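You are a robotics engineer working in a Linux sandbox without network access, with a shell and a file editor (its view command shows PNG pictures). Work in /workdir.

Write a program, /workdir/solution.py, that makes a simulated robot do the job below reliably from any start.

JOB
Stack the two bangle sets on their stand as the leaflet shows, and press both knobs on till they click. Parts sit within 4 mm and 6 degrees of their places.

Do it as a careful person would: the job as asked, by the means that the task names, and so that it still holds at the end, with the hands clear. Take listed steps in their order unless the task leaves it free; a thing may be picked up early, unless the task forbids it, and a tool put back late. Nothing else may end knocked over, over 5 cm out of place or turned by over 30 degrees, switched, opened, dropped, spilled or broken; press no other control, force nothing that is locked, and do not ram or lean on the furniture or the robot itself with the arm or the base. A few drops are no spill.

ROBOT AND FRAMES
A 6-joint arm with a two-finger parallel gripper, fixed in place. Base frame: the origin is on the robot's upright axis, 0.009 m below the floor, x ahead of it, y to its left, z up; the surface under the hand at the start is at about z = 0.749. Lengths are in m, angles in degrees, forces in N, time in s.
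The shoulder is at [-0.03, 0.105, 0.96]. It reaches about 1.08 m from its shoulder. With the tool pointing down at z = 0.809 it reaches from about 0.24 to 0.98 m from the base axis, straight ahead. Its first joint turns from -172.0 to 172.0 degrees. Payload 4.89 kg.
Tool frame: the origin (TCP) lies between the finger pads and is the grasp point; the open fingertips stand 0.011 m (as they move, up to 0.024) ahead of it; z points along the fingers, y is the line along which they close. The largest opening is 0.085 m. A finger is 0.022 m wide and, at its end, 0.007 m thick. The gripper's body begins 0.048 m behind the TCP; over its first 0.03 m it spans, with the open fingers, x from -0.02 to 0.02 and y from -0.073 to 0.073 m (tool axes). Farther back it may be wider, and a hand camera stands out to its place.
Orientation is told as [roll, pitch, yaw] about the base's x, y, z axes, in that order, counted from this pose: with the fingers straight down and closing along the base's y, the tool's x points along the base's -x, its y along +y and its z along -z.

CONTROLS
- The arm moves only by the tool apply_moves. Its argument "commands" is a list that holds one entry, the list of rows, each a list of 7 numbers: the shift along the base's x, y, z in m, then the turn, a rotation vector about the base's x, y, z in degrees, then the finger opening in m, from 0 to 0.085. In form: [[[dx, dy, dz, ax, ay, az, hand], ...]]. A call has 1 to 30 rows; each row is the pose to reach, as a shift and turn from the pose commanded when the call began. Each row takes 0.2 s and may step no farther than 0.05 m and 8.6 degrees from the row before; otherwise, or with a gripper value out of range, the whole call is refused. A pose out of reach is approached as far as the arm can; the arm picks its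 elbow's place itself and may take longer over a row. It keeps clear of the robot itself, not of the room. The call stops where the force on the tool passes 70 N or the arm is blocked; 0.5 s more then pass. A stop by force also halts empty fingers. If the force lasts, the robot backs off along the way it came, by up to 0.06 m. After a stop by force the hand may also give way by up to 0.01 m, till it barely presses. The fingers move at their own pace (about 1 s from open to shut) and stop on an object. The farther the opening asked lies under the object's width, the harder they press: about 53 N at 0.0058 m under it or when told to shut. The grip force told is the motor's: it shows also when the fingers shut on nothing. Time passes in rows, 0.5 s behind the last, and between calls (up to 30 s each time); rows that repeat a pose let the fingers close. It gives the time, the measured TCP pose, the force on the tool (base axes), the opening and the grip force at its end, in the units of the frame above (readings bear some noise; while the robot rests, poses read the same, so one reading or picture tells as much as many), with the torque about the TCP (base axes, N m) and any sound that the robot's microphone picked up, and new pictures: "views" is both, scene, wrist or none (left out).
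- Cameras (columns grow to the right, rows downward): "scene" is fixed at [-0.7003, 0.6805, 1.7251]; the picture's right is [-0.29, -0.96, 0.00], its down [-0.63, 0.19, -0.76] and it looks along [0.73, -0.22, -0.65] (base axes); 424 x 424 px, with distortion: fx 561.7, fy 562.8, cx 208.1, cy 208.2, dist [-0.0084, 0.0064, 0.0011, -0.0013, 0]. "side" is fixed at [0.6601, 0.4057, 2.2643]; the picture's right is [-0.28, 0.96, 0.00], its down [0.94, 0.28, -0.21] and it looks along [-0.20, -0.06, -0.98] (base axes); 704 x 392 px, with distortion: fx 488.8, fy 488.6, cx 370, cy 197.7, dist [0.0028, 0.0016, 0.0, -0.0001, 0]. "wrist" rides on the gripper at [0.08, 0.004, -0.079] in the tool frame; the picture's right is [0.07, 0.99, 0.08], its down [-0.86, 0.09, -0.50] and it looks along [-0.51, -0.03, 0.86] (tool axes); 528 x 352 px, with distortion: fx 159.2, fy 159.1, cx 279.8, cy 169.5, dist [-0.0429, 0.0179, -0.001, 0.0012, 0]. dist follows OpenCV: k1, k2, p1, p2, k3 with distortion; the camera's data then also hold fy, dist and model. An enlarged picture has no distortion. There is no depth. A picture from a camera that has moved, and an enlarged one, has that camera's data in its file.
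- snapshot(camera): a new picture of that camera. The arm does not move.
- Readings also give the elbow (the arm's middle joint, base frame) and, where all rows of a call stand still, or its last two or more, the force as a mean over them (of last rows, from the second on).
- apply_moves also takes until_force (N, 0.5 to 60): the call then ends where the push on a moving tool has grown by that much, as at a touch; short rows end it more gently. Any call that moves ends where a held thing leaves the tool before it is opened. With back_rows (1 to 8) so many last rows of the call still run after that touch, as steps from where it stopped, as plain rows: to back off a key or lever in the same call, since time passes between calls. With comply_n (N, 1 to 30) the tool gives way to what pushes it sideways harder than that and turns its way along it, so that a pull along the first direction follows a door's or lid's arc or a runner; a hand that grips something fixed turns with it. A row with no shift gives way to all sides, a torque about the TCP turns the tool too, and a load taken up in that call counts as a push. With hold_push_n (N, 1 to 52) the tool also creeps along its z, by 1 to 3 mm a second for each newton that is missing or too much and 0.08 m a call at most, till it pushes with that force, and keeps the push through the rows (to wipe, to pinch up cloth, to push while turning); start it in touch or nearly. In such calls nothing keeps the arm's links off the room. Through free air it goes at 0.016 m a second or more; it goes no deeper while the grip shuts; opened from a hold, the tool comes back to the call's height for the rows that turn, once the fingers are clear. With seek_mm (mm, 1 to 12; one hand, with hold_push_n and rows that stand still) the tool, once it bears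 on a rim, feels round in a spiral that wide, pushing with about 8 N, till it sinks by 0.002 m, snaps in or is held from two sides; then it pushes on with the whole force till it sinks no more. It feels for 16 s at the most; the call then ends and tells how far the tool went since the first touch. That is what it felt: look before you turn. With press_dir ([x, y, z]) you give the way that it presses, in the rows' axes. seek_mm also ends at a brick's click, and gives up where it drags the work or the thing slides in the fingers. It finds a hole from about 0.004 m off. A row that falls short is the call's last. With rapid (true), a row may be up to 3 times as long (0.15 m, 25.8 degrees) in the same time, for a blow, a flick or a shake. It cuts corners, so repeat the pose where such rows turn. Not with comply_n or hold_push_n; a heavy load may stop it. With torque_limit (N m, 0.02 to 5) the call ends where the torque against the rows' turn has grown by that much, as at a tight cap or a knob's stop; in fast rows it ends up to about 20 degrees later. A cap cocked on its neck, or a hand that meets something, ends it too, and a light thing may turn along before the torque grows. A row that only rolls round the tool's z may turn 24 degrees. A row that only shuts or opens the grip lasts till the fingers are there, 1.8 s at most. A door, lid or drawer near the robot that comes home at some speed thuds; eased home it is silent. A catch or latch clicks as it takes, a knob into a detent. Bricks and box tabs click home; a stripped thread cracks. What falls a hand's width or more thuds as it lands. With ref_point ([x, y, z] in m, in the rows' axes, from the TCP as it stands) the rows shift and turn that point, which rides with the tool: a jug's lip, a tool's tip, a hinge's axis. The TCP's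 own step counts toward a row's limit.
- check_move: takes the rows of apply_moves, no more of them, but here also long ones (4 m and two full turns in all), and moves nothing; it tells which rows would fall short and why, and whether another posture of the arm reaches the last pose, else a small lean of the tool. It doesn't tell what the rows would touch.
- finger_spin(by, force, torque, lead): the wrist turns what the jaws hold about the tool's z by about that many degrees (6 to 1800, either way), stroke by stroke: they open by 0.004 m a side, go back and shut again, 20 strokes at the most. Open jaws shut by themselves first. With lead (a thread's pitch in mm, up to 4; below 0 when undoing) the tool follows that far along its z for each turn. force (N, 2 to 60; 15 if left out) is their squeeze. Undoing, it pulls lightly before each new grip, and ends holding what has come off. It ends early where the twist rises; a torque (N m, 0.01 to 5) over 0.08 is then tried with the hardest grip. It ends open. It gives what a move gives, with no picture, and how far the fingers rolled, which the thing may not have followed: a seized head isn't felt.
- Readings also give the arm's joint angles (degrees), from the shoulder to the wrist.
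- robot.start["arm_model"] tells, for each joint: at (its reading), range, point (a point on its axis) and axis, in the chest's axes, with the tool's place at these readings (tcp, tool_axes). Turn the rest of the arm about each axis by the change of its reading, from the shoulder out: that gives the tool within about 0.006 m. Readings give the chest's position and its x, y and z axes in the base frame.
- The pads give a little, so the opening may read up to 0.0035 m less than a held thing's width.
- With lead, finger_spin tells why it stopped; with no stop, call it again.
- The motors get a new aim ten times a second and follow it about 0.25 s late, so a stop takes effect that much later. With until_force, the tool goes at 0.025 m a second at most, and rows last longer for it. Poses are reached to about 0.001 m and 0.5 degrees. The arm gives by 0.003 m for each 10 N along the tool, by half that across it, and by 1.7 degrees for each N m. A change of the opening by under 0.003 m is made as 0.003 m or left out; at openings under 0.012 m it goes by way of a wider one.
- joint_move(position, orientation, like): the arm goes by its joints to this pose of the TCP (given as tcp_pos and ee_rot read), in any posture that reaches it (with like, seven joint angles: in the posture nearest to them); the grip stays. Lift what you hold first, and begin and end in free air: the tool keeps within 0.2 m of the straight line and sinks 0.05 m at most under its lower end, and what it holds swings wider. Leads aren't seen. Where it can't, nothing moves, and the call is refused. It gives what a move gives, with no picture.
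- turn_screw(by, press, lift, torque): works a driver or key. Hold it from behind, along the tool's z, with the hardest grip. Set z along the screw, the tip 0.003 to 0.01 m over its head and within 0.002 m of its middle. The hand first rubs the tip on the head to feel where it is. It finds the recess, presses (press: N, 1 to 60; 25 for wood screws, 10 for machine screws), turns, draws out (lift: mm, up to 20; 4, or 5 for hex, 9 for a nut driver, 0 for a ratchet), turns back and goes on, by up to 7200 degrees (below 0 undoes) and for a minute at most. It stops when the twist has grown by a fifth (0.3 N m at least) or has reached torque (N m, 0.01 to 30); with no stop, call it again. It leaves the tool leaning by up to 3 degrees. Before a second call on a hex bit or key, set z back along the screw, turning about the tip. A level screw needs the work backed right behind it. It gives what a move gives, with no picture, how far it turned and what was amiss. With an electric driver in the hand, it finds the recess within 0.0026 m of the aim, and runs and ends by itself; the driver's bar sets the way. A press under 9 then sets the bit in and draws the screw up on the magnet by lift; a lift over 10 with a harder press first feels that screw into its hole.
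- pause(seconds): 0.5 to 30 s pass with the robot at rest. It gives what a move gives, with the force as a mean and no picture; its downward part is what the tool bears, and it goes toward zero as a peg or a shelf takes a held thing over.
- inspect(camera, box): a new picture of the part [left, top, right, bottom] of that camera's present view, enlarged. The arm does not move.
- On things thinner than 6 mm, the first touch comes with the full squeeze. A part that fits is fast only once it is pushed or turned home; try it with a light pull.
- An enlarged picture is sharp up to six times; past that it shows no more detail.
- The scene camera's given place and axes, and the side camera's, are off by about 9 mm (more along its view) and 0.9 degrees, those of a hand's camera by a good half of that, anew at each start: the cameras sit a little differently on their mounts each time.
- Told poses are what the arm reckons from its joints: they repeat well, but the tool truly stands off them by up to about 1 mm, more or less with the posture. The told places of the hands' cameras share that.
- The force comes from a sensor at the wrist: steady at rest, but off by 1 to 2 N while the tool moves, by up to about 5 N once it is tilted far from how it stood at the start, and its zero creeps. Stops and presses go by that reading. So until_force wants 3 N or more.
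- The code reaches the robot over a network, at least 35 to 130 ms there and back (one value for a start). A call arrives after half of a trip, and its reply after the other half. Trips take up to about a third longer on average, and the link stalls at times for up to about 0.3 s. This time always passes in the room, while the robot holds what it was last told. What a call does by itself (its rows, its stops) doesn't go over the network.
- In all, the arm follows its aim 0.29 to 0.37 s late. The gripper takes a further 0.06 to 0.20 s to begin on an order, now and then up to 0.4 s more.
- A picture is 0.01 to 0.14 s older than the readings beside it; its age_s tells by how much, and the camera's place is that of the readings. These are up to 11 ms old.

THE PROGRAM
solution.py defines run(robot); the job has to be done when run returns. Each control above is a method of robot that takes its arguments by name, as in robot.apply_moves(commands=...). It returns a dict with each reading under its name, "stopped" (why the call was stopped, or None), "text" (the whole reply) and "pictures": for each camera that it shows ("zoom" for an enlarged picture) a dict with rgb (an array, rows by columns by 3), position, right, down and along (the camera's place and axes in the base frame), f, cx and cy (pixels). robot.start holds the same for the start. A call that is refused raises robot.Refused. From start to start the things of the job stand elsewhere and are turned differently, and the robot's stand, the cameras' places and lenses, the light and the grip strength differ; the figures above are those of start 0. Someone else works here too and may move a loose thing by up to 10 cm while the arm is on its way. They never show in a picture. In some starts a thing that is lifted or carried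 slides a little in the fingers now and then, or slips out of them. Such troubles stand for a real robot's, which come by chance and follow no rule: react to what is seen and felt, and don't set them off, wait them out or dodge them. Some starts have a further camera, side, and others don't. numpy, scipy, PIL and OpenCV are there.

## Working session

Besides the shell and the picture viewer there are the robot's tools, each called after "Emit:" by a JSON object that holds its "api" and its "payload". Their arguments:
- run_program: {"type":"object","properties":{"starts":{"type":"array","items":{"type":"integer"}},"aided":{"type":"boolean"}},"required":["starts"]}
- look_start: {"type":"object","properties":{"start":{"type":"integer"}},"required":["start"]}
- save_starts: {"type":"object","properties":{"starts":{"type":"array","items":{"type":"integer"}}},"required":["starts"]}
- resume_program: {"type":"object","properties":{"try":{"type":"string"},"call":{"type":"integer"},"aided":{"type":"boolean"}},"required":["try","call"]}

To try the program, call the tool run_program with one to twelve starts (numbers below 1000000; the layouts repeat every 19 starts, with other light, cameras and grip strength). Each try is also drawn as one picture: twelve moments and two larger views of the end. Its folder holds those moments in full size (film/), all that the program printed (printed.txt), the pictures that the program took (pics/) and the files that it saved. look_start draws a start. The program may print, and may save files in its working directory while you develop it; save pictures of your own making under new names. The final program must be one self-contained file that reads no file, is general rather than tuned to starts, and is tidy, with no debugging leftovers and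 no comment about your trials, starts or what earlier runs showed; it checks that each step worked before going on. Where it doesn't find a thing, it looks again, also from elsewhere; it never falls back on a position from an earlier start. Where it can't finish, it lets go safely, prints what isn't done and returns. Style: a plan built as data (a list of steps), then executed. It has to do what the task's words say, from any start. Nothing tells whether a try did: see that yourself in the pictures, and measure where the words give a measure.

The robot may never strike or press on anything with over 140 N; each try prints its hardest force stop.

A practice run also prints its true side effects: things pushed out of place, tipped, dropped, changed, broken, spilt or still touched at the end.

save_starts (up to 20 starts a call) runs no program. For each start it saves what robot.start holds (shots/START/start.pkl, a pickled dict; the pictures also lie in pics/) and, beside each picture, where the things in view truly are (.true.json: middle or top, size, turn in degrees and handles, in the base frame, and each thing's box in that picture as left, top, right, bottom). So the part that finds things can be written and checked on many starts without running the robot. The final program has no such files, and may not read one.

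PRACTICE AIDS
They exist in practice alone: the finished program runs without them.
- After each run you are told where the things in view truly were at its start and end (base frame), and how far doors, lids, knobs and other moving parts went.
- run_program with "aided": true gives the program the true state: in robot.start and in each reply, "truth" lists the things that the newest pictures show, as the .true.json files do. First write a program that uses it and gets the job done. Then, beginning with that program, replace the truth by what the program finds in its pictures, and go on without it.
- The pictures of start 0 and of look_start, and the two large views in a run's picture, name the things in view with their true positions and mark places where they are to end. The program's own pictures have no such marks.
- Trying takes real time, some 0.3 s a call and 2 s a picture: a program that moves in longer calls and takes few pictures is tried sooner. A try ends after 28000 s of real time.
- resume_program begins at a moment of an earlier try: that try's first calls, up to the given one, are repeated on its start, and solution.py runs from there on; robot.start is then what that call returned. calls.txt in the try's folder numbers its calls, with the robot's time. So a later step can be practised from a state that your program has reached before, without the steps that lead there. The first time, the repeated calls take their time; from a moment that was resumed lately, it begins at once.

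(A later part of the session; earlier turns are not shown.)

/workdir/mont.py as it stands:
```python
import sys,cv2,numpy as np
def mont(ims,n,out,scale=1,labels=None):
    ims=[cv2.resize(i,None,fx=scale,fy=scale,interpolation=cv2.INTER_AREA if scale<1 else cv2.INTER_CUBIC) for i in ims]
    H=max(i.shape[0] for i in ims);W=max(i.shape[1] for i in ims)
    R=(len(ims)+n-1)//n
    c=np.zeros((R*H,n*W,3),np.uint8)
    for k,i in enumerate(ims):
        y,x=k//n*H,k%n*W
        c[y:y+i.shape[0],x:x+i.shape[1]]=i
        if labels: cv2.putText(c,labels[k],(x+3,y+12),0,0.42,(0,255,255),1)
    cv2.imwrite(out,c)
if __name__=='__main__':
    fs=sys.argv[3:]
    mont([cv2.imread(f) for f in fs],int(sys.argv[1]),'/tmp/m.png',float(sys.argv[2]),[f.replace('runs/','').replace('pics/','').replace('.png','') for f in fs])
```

View /tmp/m.png

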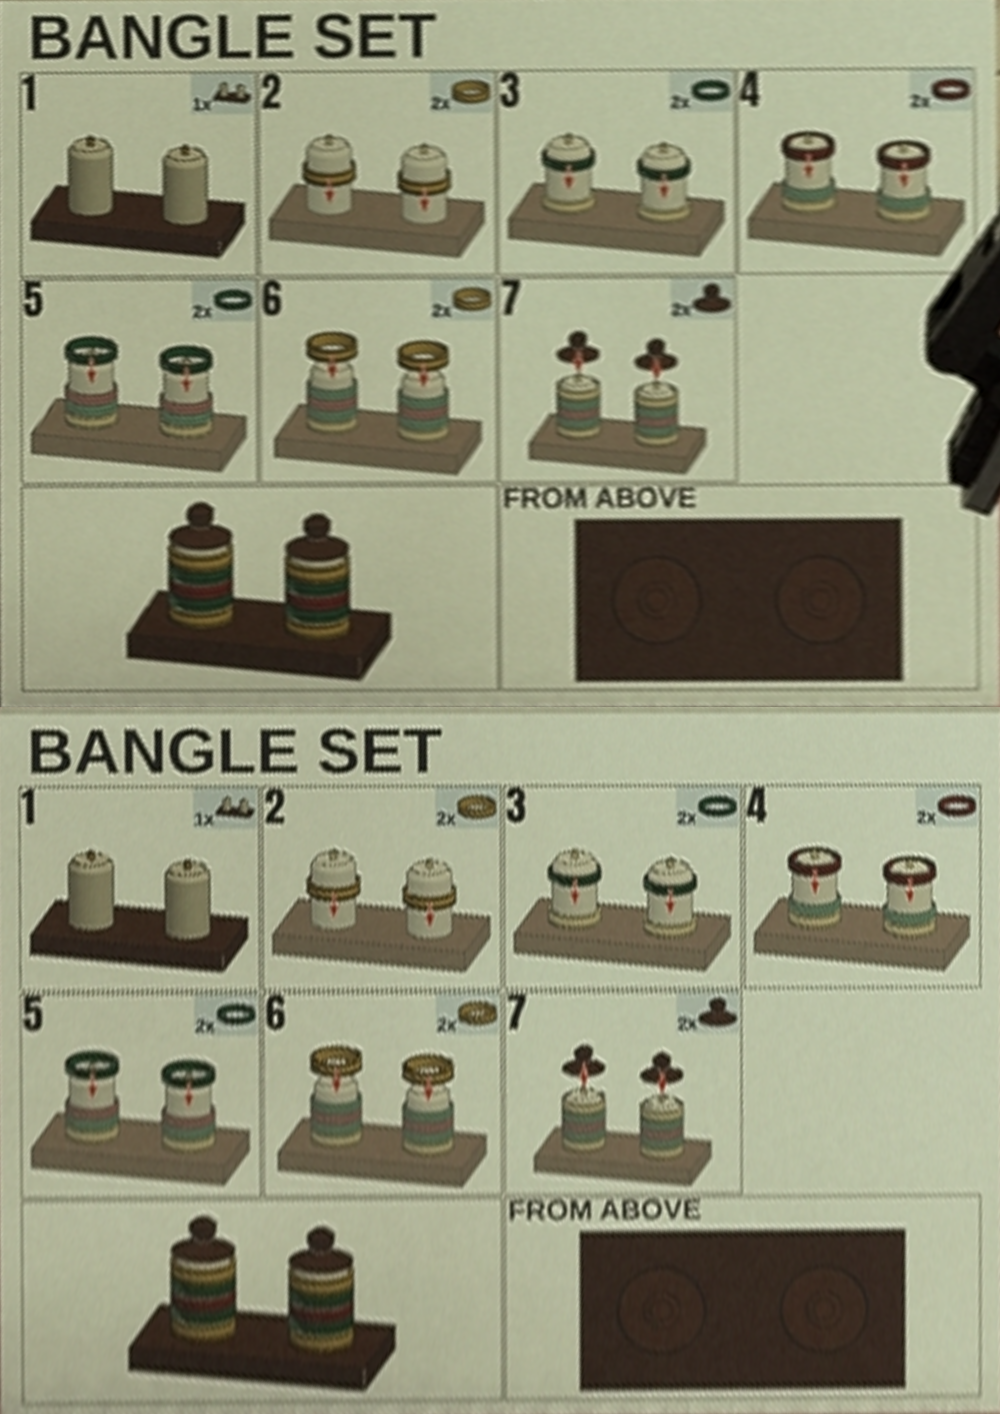

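```bash
cd /workdir && ls && ls src dev && cat src/00_head.py src/10_parts.py src/20_view.py
```

```text
dev
mont.py
pics
runs
shots
solution.py
src
start0
summ.py
dev:
base.py
e1.py
e2.py
e3.py
geo.py
lib.py
t1.py
t2.py
t3.py
t4.py
t5.py
t6.py
t7.py
t8.py

src:
00_head.py
10_parts.py
20_view.py
30_stand.py
40_loose.py
"""Stack two bangle sets on their stand as the leaflet shows, and press the knobs on.

The hand camera surveys the table, is calibrated on the stand's brass pins and reads the
leaflet.  The leaflet's layers become a list of steps; each step is done, checked, and
tried again if it did not work.  Lengths are in m and angles in degrees unless noted.
"""
import heapq
from collections import namedtuple
from dataclasses import dataclass, field
from functools import cached_property
from itertools import combinations

import cv2
import numpy as np
from scipy import ndimage
from scipy.optimize import least_squares
from scipy.spatial.transform import Rotation

UP = np.array([0.0, 0.0, 1.0])
ROUGH_TABLE_Z = 0.745       # only aims the first pictures; the height is then measured


class Trouble(Exception):
    """A step did not work out."""


def unit(v):
    return v / np.maximum(np.linalg.norm(v, axis=-1, keepdims=True), 1e-12)


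def heading(degrees):
    a = np.radians(degrees)
    return np.array([np.cos(a), np.sin(a), 0.0])


def bearing(v):
    return np.degrees(np.arctan2(v[1], v[0]))


def wrap(degrees):
    return (degrees + 180.0) % 360.0 - 180.0


def at_height(point, z):
    return np.array([point[0], point[1], z])


def apart(a, b):
    """Distance between two points as seen from above."""
    return float(np.hypot(a[0] - b[0], a[1] - b[1]))


def frame_about(axis):
    """The least rotation that takes the vertical to this axis."""
    hinge = np.cross(UP, axis) + [1e-12, 0.0, 0.0]
    return Rotation.from_rotvec(unit(hinge) * np.arccos(np.clip(axis[2], -1, 1))).as_matrix()


# ---------------------------------------------------------------- the parts

# Each part is a solid of revolution.  Profiles are (radius, height) in mm at scale 1:
# `solids` are convex pieces, `bore` is the hole.  The scale is measured on the stand.
Shape = namedtuple("Shape", "solids bore height")
WIDE_BANGLE = Shape([[(28.8, 0.3), (29.5, 1.6), (29.5, 14.4), (28.8, 15.7)]],
                    [(26.0, 0.6), (26.0, 14.8), (26.6, 15.8)], 0.016)
SLIM_BANGLE = Shape([[(28.2, 0.3), (29.0, 2.5), (29.5, 6.5), (29.0, 10.5), (28.2, 12.7)]],
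                    [(26.0, 0.6), (26.0, 12.4)], 0.013)
SHAPES = {
    "gold": WIDE_BANGLE, "green": SLIM_BANGLE, "red": SLIM_BANGLE,
    "blue": SLIM_BANGLE, "purple": SLIM_BANGLE,
    "knob": Shape([[(28.5, 0.0), (28.7, 5.0)],
                   [(8.0, 15.0), (12.5, 22.0), (12.5, 30.0), (7.0, 35.0)]], [], 0.035),
    "pin": Shape([[(4.0, 0.0), (4.0, 8.5), (3.0, 10.0)]], [], 0.010),
}
PART_RADIUS = 0.0295
POST_SPACING = 0.110
POST_TOP = 0.100
PLATE_TOP = 0.024
PLATE_HALF = (0.110, 0.055)


@dataclass(eq=False)
class Body:
    """A part in space: `foot` is the middle of its underside."""
    kind: str
    foot: np.ndarray
    scale: float
    axis: np.ndarray = field(default_factory=UP.copy)
    hidden: object = None       # optional test (eye, points) -> which of them can't be seen

    @property
    def shape(self):
        return SHAPES[self.kind]

    @property
    def height(self):
        return self.shape.height * self.scale

    @property
    def tilt(self):
        return float(np.degrees(np.arccos(np.clip(self.axis[2], -1, 1))))

    @cached_property
    def frame(self):
        return frame_about(self.axis)

    @cached_property
    def circles(self):
        return np.array(sum(self.shape.solids, []) + self.shape.bore) * self.scale / 1000

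    def points(self, marks, turn=0.0):
        """Places of marks, given as (circle numbers, angles in radians)."""
        radius, z = self.circles[marks[0]].T
        local = np.c_[radius * np.cos(marks[1] + turn), radius * np.sin(marks[1] + turn), z]
        return self.foot + local @ self.frame.T

    def outline(self, view, count=56):
        """Marks along the silhouette of each piece and of the bore, as this view sees them."""
        eye = (view.eye - self.foot) @ self.frame
        angles = np.arange(count) * 2 * np.pi / count
        outward = np.c_[np.cos(angles), np.sin(angles)]
        swell = eye[2] / (eye[2] - self.circles[:, 1])
        centres, radii = np.outer(1 - swell, eye[:2]), self.circles[:, 0] * swell
        extent = outward @ centres.T + radii
        numbers, turns, first = [], [], 0
        for solid in self.shape.solids:
            numbers.append(first + np.argmax(extent[:, first:first + len(solid)], 1))
            turns.append(angles)
            first += len(solid)
        if self.shape.bore:
            inner = first + np.argmin(extent[:, first:], 1)
            spots = centres[inner] + outward * radii[inner, None]
            off = np.linalg.norm(spots[:, None] - centres[first:], axis=2)
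            through = np.all(off <= radii[first:] + 1e-4, 1)
            numbers.append(inner[through])
            turns.append(angles[through])
        marks = np.concatenate(numbers), np.concatenate(turns)
        points = self.points(marks)
        seen = view.shows(view.project(points), 2)
        if self.hidden:
            seen &= ~self.hidden(view.eye, points)
        return marks[0][seen], marks[1][seen]


# ---------------------------------------------------------------- pictures

TONES = np.array([[1 / 3, 1, 0], [1 / 3, -1, -1], [1 / 3, 0, 1]], np.float32)


class View:
    """An undistorted picture and its camera.

    `mount` is the error of the told camera pose (shift, rotation vector; camera axes).
    All hand camera views share one such array, so calibrating it corrects them all.
    """

    def __init__(self, picture, mount):
        self.rgb = np.asarray(picture["rgb"])
        self.f = picture["f"]
        self.middle = np.array([picture["cx"], picture["cy"]]) - 0.5
        u, _, vt = np.linalg.svd(np.array([picture[k] for k in ("right", "down", "along")]).T)
        self.told_axes = u @ vt
        self.told_eye = np.array(picture["position"], float)
        self.mount = mount

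    @property
    def eye(self):
        return self.told_eye + self.told_axes @ self.mount[:3]

    @property
    def axes(self):
        return self.told_axes @ cv2.Rodrigues(self.mount[3:])[0]

    @cached_property
    def colours(self):
        return cv2.GaussianBlur(self.rgb.astype(np.float32), (0, 0), 0.7) + 12

    @cached_property
    def tones(self):
        """Log brightness, redness and blueness of each pixel; shade alters only the first."""
        return np.log(self.colours) @ TONES

    def project(self, points):
        local = (np.asarray(points) - self.eye) @ self.axes
        return local[..., :2] / np.maximum(local[..., 2:], 1e-3) * self.f + self.middle

    def shows(self, pixels, margin=0):
        height, width = self.rgb.shape[:2]
        return np.all((pixels >= margin) & (pixels <= [width - 1 - margin, height - 1 - margin]), -1)

    def rays(self, pixels):
        flat = (np.asarray(pixels, float) - self.middle) / self.f
        return np.concatenate([flat, np.ones_like(flat[..., :1])], -1) @ self.axes.T

    def on_plane(self, pixels, z):
        rays = self.rays(pixels)
        return self.eye + rays * (z - self.eye[2]) / np.minimum(rays[..., 2:], -1e-3)

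    def top_down(self, z, cell):
        """A grid of points on the level z, and the pixel at which each of them shows."""
        height, width = self.rgb.shape[:2]
        corners = self.on_plane([[0, 0], [width, 0], [0, height], [width, height]], z)[:, :2]
        eye, span = self.eye[:2], 1.5 * abs(self.eye[2] - z)
        corners = np.clip(corners, eye - span, eye + span)
        xs, ys = (np.arange(a, b + 2 * cell, cell) for a, b in zip(corners.min(0), corners.max(0)))
        grid = np.stack(np.broadcast_arrays(xs[:, None], ys[None, :], z), -1)
        return grid, self.project(grid)


def sample(image, pixels):
    pixels = np.clip(pixels, -9, 9999).astype(np.float32)
    return cv2.remap(image, pixels[..., 0], pixels[..., 1], cv2.INTER_LINEAR,
                     borderMode=cv2.BORDER_REPLICATE)


def ring_mean(image, inner, outer):
    """Mean of the image over a ring (radii in pixels) round each pixel."""
    span = np.arange(-int(outer), int(outer) + 1)
    radius = np.hypot(span[:, None], span[None, :])
    kernel = ((radius >= inner) & (radius <= outer)).astype(np.float32)
    return cv2.filter2D(image, -1, kernel / kernel.sum(), borderType=cv2.BORDER_REPLICATE)


def peaks(score, spacing, least):
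    """Indices of the local maxima over `least`, best first."""
    found = np.argwhere((score >= ndimage.maximum_filter(score, int(spacing))) & (score > least))
    return sorted(map(tuple, found), key=lambda index: -score[index])


def edge_strength(view, pixels, normals, offsets):
    """How sharply the colour changes across an outline, at offsets along its normals."""
    along = pixels[:, None] + offsets[None, :, None] * normals[:, None]
    beside = (normals[:, ::-1] * [1, -1])[:, None]
    colours = sum(sample(view.colours, along + k * beside) for k in (-1.2, 0, 1.2))
    change = np.gradient(colours, offsets, axis=1) / ndimage.uniform_filter1d(colours, 49, axis=1)
    return np.linalg.norm(change @ TONES * [0.7, 1, 1], axis=2) * view.shows(along, 1)


def fit_outline(views, model, guess, spread):
    """Fit the parameters of model(parameters) -> Body to the edges in these views.

    Searches within `spread` of the guess, coarse to fine.  Returns the parameters and the
    share of the visible outline that then lies on an edge.
    """
    x, spread = np.array(guess, float), np.array(spread, float)
    trials = np.random.default_rng(0).uniform(-1, 1, (150 * len(x) ** 2, len(x)))
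    trials[0] = 0

    def linearised():
        """For each view: outline pixels, their normals, and their shift for each parameter."""
        body, nudged = model(x), [model(x + d) for d in np.diag(spread * 0.01)]
        for view in views:
            marks = body.outline(view)
            pixels = view.project(body.points(marks))
            tangent = unit(view.project(body.points(marks, 0.01)) - pixels)
            normals = tangent[:, ::-1] * [1, -1]
            shift = [np.sum((view.project(b.points(marks)) - pixels) * normals, 1) for b in nudged]
            if len(pixels):
                yield view, pixels, normals, np.array(shift).T * 100

    for share in (1.0, 0.45, 0.2, 0.1):
        score, widest = np.zeros(len(trials)), 0.0
        for view, pixels, normals, shift in linearised():
            moved = trials @ shift.T * share
            reach = min(np.abs(moved).max(), 150.0)
            widest = max(widest, reach)
            offsets = np.arange(-reach - 2, reach + 2.5, 0.5)
            edges = np.tanh(edge_strength(view, pixels, normals, offsets) / 0.08)
            edges = ndimage.maximum_filter1d(edges, 1 + 2 * int(reach * len(x) / 20), axis=1)
            index = np.clip(np.rint((moved - offsets[0]) * 2).astype(int), 0, len(offsets) - 1)
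            score += edges[np.arange(len(pixels)), index].sum(1)
        x = x + trials[np.argmax(score)] * share * spread
        if widest < 5:
            break

    offsets, matched = np.arange(-3, 3.1, 0.25), 0.0
    for _ in range(3):
        shifts, misses, weights = [], [], []
        for view, pixels, normals, shift in linearised():
            edges = edge_strength(view, pixels, normals, offsets)
            crest = edges >= ndimage.maximum_filter1d(edges, 7, axis=1)
            best = np.argmax(crest * edges / (1 + offsets ** 2), 1)
            shifts.append(shift)
            misses.append(offsets[best])
            weights.append(np.clip(edges[np.arange(len(best)), best] / 0.025 - 0.6, 0, 1))
        if not shifts:
            break
        shift, miss, weight = map(np.concatenate, (shifts, misses, weights))
        matched = float(np.sum(weight * (np.abs(miss) < 1.6)) / max(len(miss), 24))
        weight = weight / (1 + miss ** 2)
        normal = shift.T @ (shift * weight[:, None]) + np.eye(len(x))
        x = x + np.linalg.solve(normal, shift.T @ (weight * miss)) * spread
    return x, matched
```

```bash
cd /workdir && cat src/30_stand.py src/40_loose.py dev/lib.py dev/base.py dev/e3.py
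```

```text
# ---------------------------------------------------------------- finding the stand

def find_pins(view, post_top, scale):
    """Feet of the brass pins in a view: yellow dots in the middle of an even, paler disc."""
    cell = 0.001 * scale
    grid, pixels = view.top_down(post_top + 0.005 * scale, cell)
    tones = sample(view.tones, pixels)
    dot, disc = ring_mean(tones, 0, 3.5), ring_mean(tones, 10, 16)
    uneven = np.sqrt(np.maximum(ring_mean(tones ** 2, 10, 16) - disc ** 2, 0)) @ [0.5, 2, 2]
    score = (disc[..., 2] - dot[..., 2] - uneven) * (uneven < 0.3) * view.shows(pixels, 8)

    def pin(xy):
        return Body("pin", at_height(xy, post_top), scale)

    return [pin(fit_outline([view], pin, grid[index][:2], [0.0012, 0.0012])[0]).foot
            for index in peaks(score, 30, 0.1)[:4]]


def find_pin_pair(view, post_top, scale, slack):
    """Feet of the two pins that stand a post spacing apart (within `slack`), or None."""
    for a, b in combinations(find_pins(view, post_top, scale), 2):
        if abs(apart(a, b) / (POST_SPACING * scale) - 1) < slack:
            return np.array([a, b])
    return None


def like_order(pair, known):
    """The pair of points, ordered so that it runs the same way as the known pair."""
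    return pair if np.dot(pair[1] - pair[0], known[1] - known[0]) > 0 else pair[::-1]


def solve_mount(sightings, mount, middles):
    """Adjust `mount` so that all sightings (view, two pixels) agree on the pins' middles.

    Returns those middles and each sighting's remaining error.
    """
    expected = np.array([0.005, 0.005, 0.012, 0.009, 0.009, 0.009])

    def unpack(x):
        mount[:] = x[:6]
        return np.c_[x[6:10].reshape(2, 2), [x[10], x[10]]]

    def errors(x):
        pins = unpack(x)
        return np.array([(view.project(pins) - pixels).ravel() / view.f
                         * np.linalg.norm(pins.mean(0) - view.eye) for view, pixels in sightings])

    def residuals(x):
        return np.r_[errors(x).ravel() / 0.0002, 0.5 * x[:6] / expected]

    first = np.r_[mount, middles[:, :2].ravel(), middles[0, 2]]
    best = least_squares(residuals, first, x_scale=0.001, loss="soft_l1").x
    return unpack(best), np.abs(errors(best)).max(1)


# ---------------------------------------------------------------- finding loose parts

# Hue (degrees, in the redness-blueness plane, against the posts' cream) of each bangle.
HUES = {"red": 12, "gold": -68, "green": -165, "blue": 108, "purple": 62}


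def round_things(view, level, scale):
    """Places on a level round which the picture's edges run in part-sized circles."""
    cell = 0.0015 * scale
    grid, pixels = view.top_down(level + 0.006 * scale, cell)
    blur = max(0.4 * cell * view.f / (view.eye[2] - level), 0.3)
    tones = sample(cv2.GaussianBlur(view.tones, (0, 0), blur), pixels) * np.float32([0.7, 1, 1])
    slope = np.gradient(tones, axis=0) + 1j * np.gradient(tones, axis=1)
    grain = (slope ** 2).sum(2) / ((np.abs(slope) ** 2).sum(2) + 0.04 ** 2) * view.shows(pixels, 1)
    span = np.arange(-23, 24)
    offset = span[:, None] + 1j * span[None, :]
    band = (np.abs(offset) > 15) & (np.abs(offset) < 22)
    kernel = band * np.exp(2j * np.angle(offset)) / band.sum()
    score = sum(cv2.filter2D(part(grain), -1, part(kernel), borderType=cv2.BORDER_CONSTANT)
                for part in (np.real, np.imag))
    return [at_height(grid[index], level) for index in peaks(score, 21, 0.27)[:24]]


def tones_round(view, body, radius, heights):
    """Tones seen on circles (mm at scale 1) round a body's axis."""
    angles = np.linspace(0, 2 * np.pi, 40, endpoint=False)
    local = np.array([[radius * np.cos(a), radius * np.sin(a), z] for z in heights for a in angles])
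    pixels = view.project(body.foot + local @ body.frame.T * body.scale / 1000)
    return sample(view.tones, pixels[None])[0]


def wall_tint(view, body, white):
    """Redness and blueness of the more deeply coloured half of a bangle's wall."""
    tints = tones_round(view, body, 27.7, (7, 11))[:, 1:] - white
    depth = np.linalg.norm(tints, axis=1)
    return np.median(tints[depth >= np.median(depth)], 0)


import glob,sys,pickle,json,time
sys.path.insert(0,'/workdir')
for _f in sorted(glob.glob('/workdir/src/*.py')): exec(compile(open(_f).read(),_f,'exec'))
from mont import mont
from summ import things
np.set_printoptions(precision=4,suppress=True,linewidth=170)
def loadpics(run,mount):
    V=[]
    for f in sorted(glob.glob(f'/workdir/runs/{run}/pics/*_zoom.png')):
        j=json.load(open(f[:-3]+'json')); j['rgb']=cv2.imread(f)[...,::-1].copy(); V.append(View(j,mount))
    return V
def draw(view,bodies,k=2,crop=True):
    im=cv2.resize(view.rgb[...,::-1].copy(),None,fx=k,fy=k,interpolation=cv2.INTER_CUBIC); A=[]
    for b in bodies:
        for q in (view.project(b.points(b.outline(view)))+0.5)*k-0.5: cv2.circle(im,tuple(np.round(q).astype(int)),1,(255,255,0),-1); A.append(q)
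    if crop and A:
        A=np.array(A); a=np.maximum(A.min(0)-25,0).astype(int); b=(A.max(0)+25).astype(int); im=im[a[1]:b[1],a[0]:b[0]]
    return im
def calib(D,st,verbose=False):
    mount=np.zeros(6); sc=st['size'][0]/0.22; a=heading(st['yaw'])
    known=at_height(st['centre'],0.85)+np.outer([-1,1],a)*0.055; S=[]
    P=known; s=1
    for _ in range(2):
      S=[]
      for o in D:
        if o['tag']!='cal': continue
        v=View(o['pic'],mount); p=find_pin_pair(v,P[0,2]-0.005*s,s,0.25)
        if p is None: print('no pair'); continue
        S.append((v,v.project(like_order(p,known)+UP*0.005*s)))
      P,err=solve_mount(S,mount,known); s=apart(*P)/0.11
    if verbose: print(len(S),mount[:3]*1e3,'err',err.max().round(5),'dxy',(P.mean(0)[:2]-st['centre'][:2])*1e3,'scale %.4f'%(s/sc),'dz %.1f'%((P[0,2]-0.105*s-st['foot_top_z'][0])*1e3))
    return mount,P,s,P[0,2]-0.105*s
import numpy as np, cv2, json
from scipy.spatial.transform import Rotation as Rot
np.set_printoptions(precision=4,suppress=True,linewidth=160)
R0=np.diag([-1.,1,-1])
def axes(yaw,lean=0):
    return Rot.from_euler('yz',[lean,yaw],degrees=True).as_matrix()@R0
class Dev:
    def __init__(s,robot):
        s.r=robot; s.last=robot.start; s.w=robot.start['pictures'].get('wrist') or robot.snapshot(camera='wrist')['pictures']['wrist']; s.op=0.085
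        R=s.R; s.cR=R.T@np.array([s.w['right'],s.w['down'],s.w['along']]).T; s.ct=R.T@(s.w['position']-s.p)
        s.sync()
    @property
    def p(s): return np.array(s.last['tcp_pos'])
    @property
    def R(s): return Rot.from_euler('xyz',s.last['ee_rot'],degrees=True).as_matrix()@R0
    def sync(s):
        j=s.last['joint angles']; y=s.last['ee_rot'][2]; y+=360*round((j[0]-j[6]-y)/360)
        s.yaw=y; s.lean=s.last['ee_rot'][1]; s.cp=s.p; s.cmdR=s.R
    def go(s,p,yaw=None,lean=None,op=None,step=0.04,say=False,**kw):
        yaw=s.yaw if yaw is None else yaw; lean=s.lean if lean is None else lean
        if op is not None: s.op=op
        a=np.r_[s.cp,s.yaw,s.lean]; b=np.r_[p,yaw,lean]
        n=int(max(np.linalg.norm(b[:3]-a[:3])/step,np.linalg.norm(b[3:]-a[3:])/7.5))+1
        P=[a+(b-a)*(i+1)/n for i in range(n)]
        for i in range(0,n,20):
            rows=[[*map(float,q[:3]-s.cp),*map(float,Rot.from_matrix(axes(q[3],q[4])@s.cmdR.T).as_rotvec(degrees=True)),s.op] for q in P[i:i+20]]
            s.last=s.r.apply_moves(commands=[rows],**kw)
            q=P[i:i+20][-1]; s.cp=q[:3]; s.cmdR=axes(q[3],q[4]); s.yaw,s.lean=q[3:]
            if s.last['stopped'] or 'out of reach' in s.last['text']:
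                s.sync(); say=True; break
        if say: s.say(b)
        return s.last
    def say(s,b=None):
        l=s.last
        print('goal',b,{k:v for k,v in l.items() if k not in('text','pictures','truth','elbow','chest position','chest axes','joint angles',"joints allow a turn about the tool's z of")})
    def grip(s,op):
        s.op=op; s.last=s.r.apply_moves(commands=[[[0,0,0,0,0,0,op]]*2]); s.say()
    def zoom(s,pt,rad):
        c=s.cR.T@(s.R.T@(np.array(pt)-s.p)-s.ct); w=s.w
        K=np.array([[w['f'],0,w['cx']],[0,w['fy'],w['cy']],[0,0,1]])
        u=cv2.projectPoints(c[None],np.zeros(3),np.zeros(3),K,w['dist'])[0].ravel()
        h=min(rad*w['f']/c[2],175); u=np.clip(u,[1.5*h,h],[528-1.5*h,352-h])
        return s.r.inspect(camera='wrist',box=[int(u[0]-1.5*h),int(u[1]-h),int(u[0]+1.5*h),int(u[1]+h)])
def radial(p):
    d=np.array(p[:2])-[0.06,0]; return np.degrees(np.arctan2(d[1],d[0])-np.arcsin(0.134/np.linalg.norm(d)))
import pickle
def nbox(d,x0,y0,x1,y1):
    w=d.w; K=np.array([[w['f'],0,w['cx']],[0,w['fy'],w['cy']],[0,0,1]])
    u=cv2.projectPoints(np.array([[x0,y0,1.],[x1,y0,1],[0,y1,1]]),np.zeros(3),np.zeros(3),K,w['dist'])[0].reshape(3,2)
    return [int(max(u[0,0],0)),int(max(u[0,1],0)),int(min(u[1,0],528)),int(u[2,1])]
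def run(robot):
    d=Dev(robot); T=robot.start['truth']; st=T[0]; z0,z1=st['foot_top_z']; sc=st['size'][0]/0.22
    out=[]
    def keep(tag,r): out.append(dict(tag=tag,pic=r['pictures']['zoom'],truth=r['truth'],last={k:v for k,v in d.last.items() if k not in('pictures','truth')}))
    p=robot.start['pictures']['scene']; c=p['position']+p['along']*(0.745-p['position'][2])/p['along'][2]
    az=lambda q:np.degrees(np.arctan2(q[1],q[0]-0.06))
    a0=az(c); H=1.12
    d.go(np.r_[d.cp[:2],H])
    def polar(a,r,ln):
        a1=az(d.cp); n=int(abs(a-a1)/35)+1
        for i in range(n):
            b=np.radians(a1+(a-a1)*(i+1)/n); q=np.array([0.06+r*np.cos(b),r*np.sin(b),H]); d.go(q,np.degrees(b),ln)
    for a in (-60,-30,0,30,60):
        polar(a0+a,0.45,10); keep('survey',robot.inspect(camera='wrist',box=nbox(d,-0.95,-1.05,0.95,0.2)))
    for a in (62,37,12,-12,-37,-62):
        polar(a0+a,0.71,-5); keep('survey',robot.inspect(camera='wrist',box=nbox(d,-0.95,-1.05,0.95,0.2)))
    L=[t for o in out for t in o['truth'] if t['name']=='leaflet']
    polar(az(L[0]['centre']) if L else a0,0.5,-30); keep('leaflet',robot.inspect(camera='wrist',box=nbox(d,-0.7,-0.75,0.7,0.2)))
    c=np.array(st['centre']); polar(az(c),0.5,0)
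    ys=st['yaw']+90; ys+=180*round((radial(c)-ys)/180); sg=1 if ys<radial(c) else -1
    for dy,ln,dist in [(0,0,0.36),(0,0,0.2),(0,-15,0.22),(0,20,0.2),(sg*70,0,0.24),(sg*140,0,0.2)]:
        R=axes(ys+dy,ln); ax=R@d.cR@np.array([0,-0.25,1]); ax/=np.linalg.norm(ax)
        p=np.r_[c[:2],z1]-dist*ax-R@d.ct
        d.go(p,ys+dy,ln); keep('cal',d.zoom(np.r_[c[:2],z1],0.09))
    pickle.dump(out,open('data.pkl','wb'))
```

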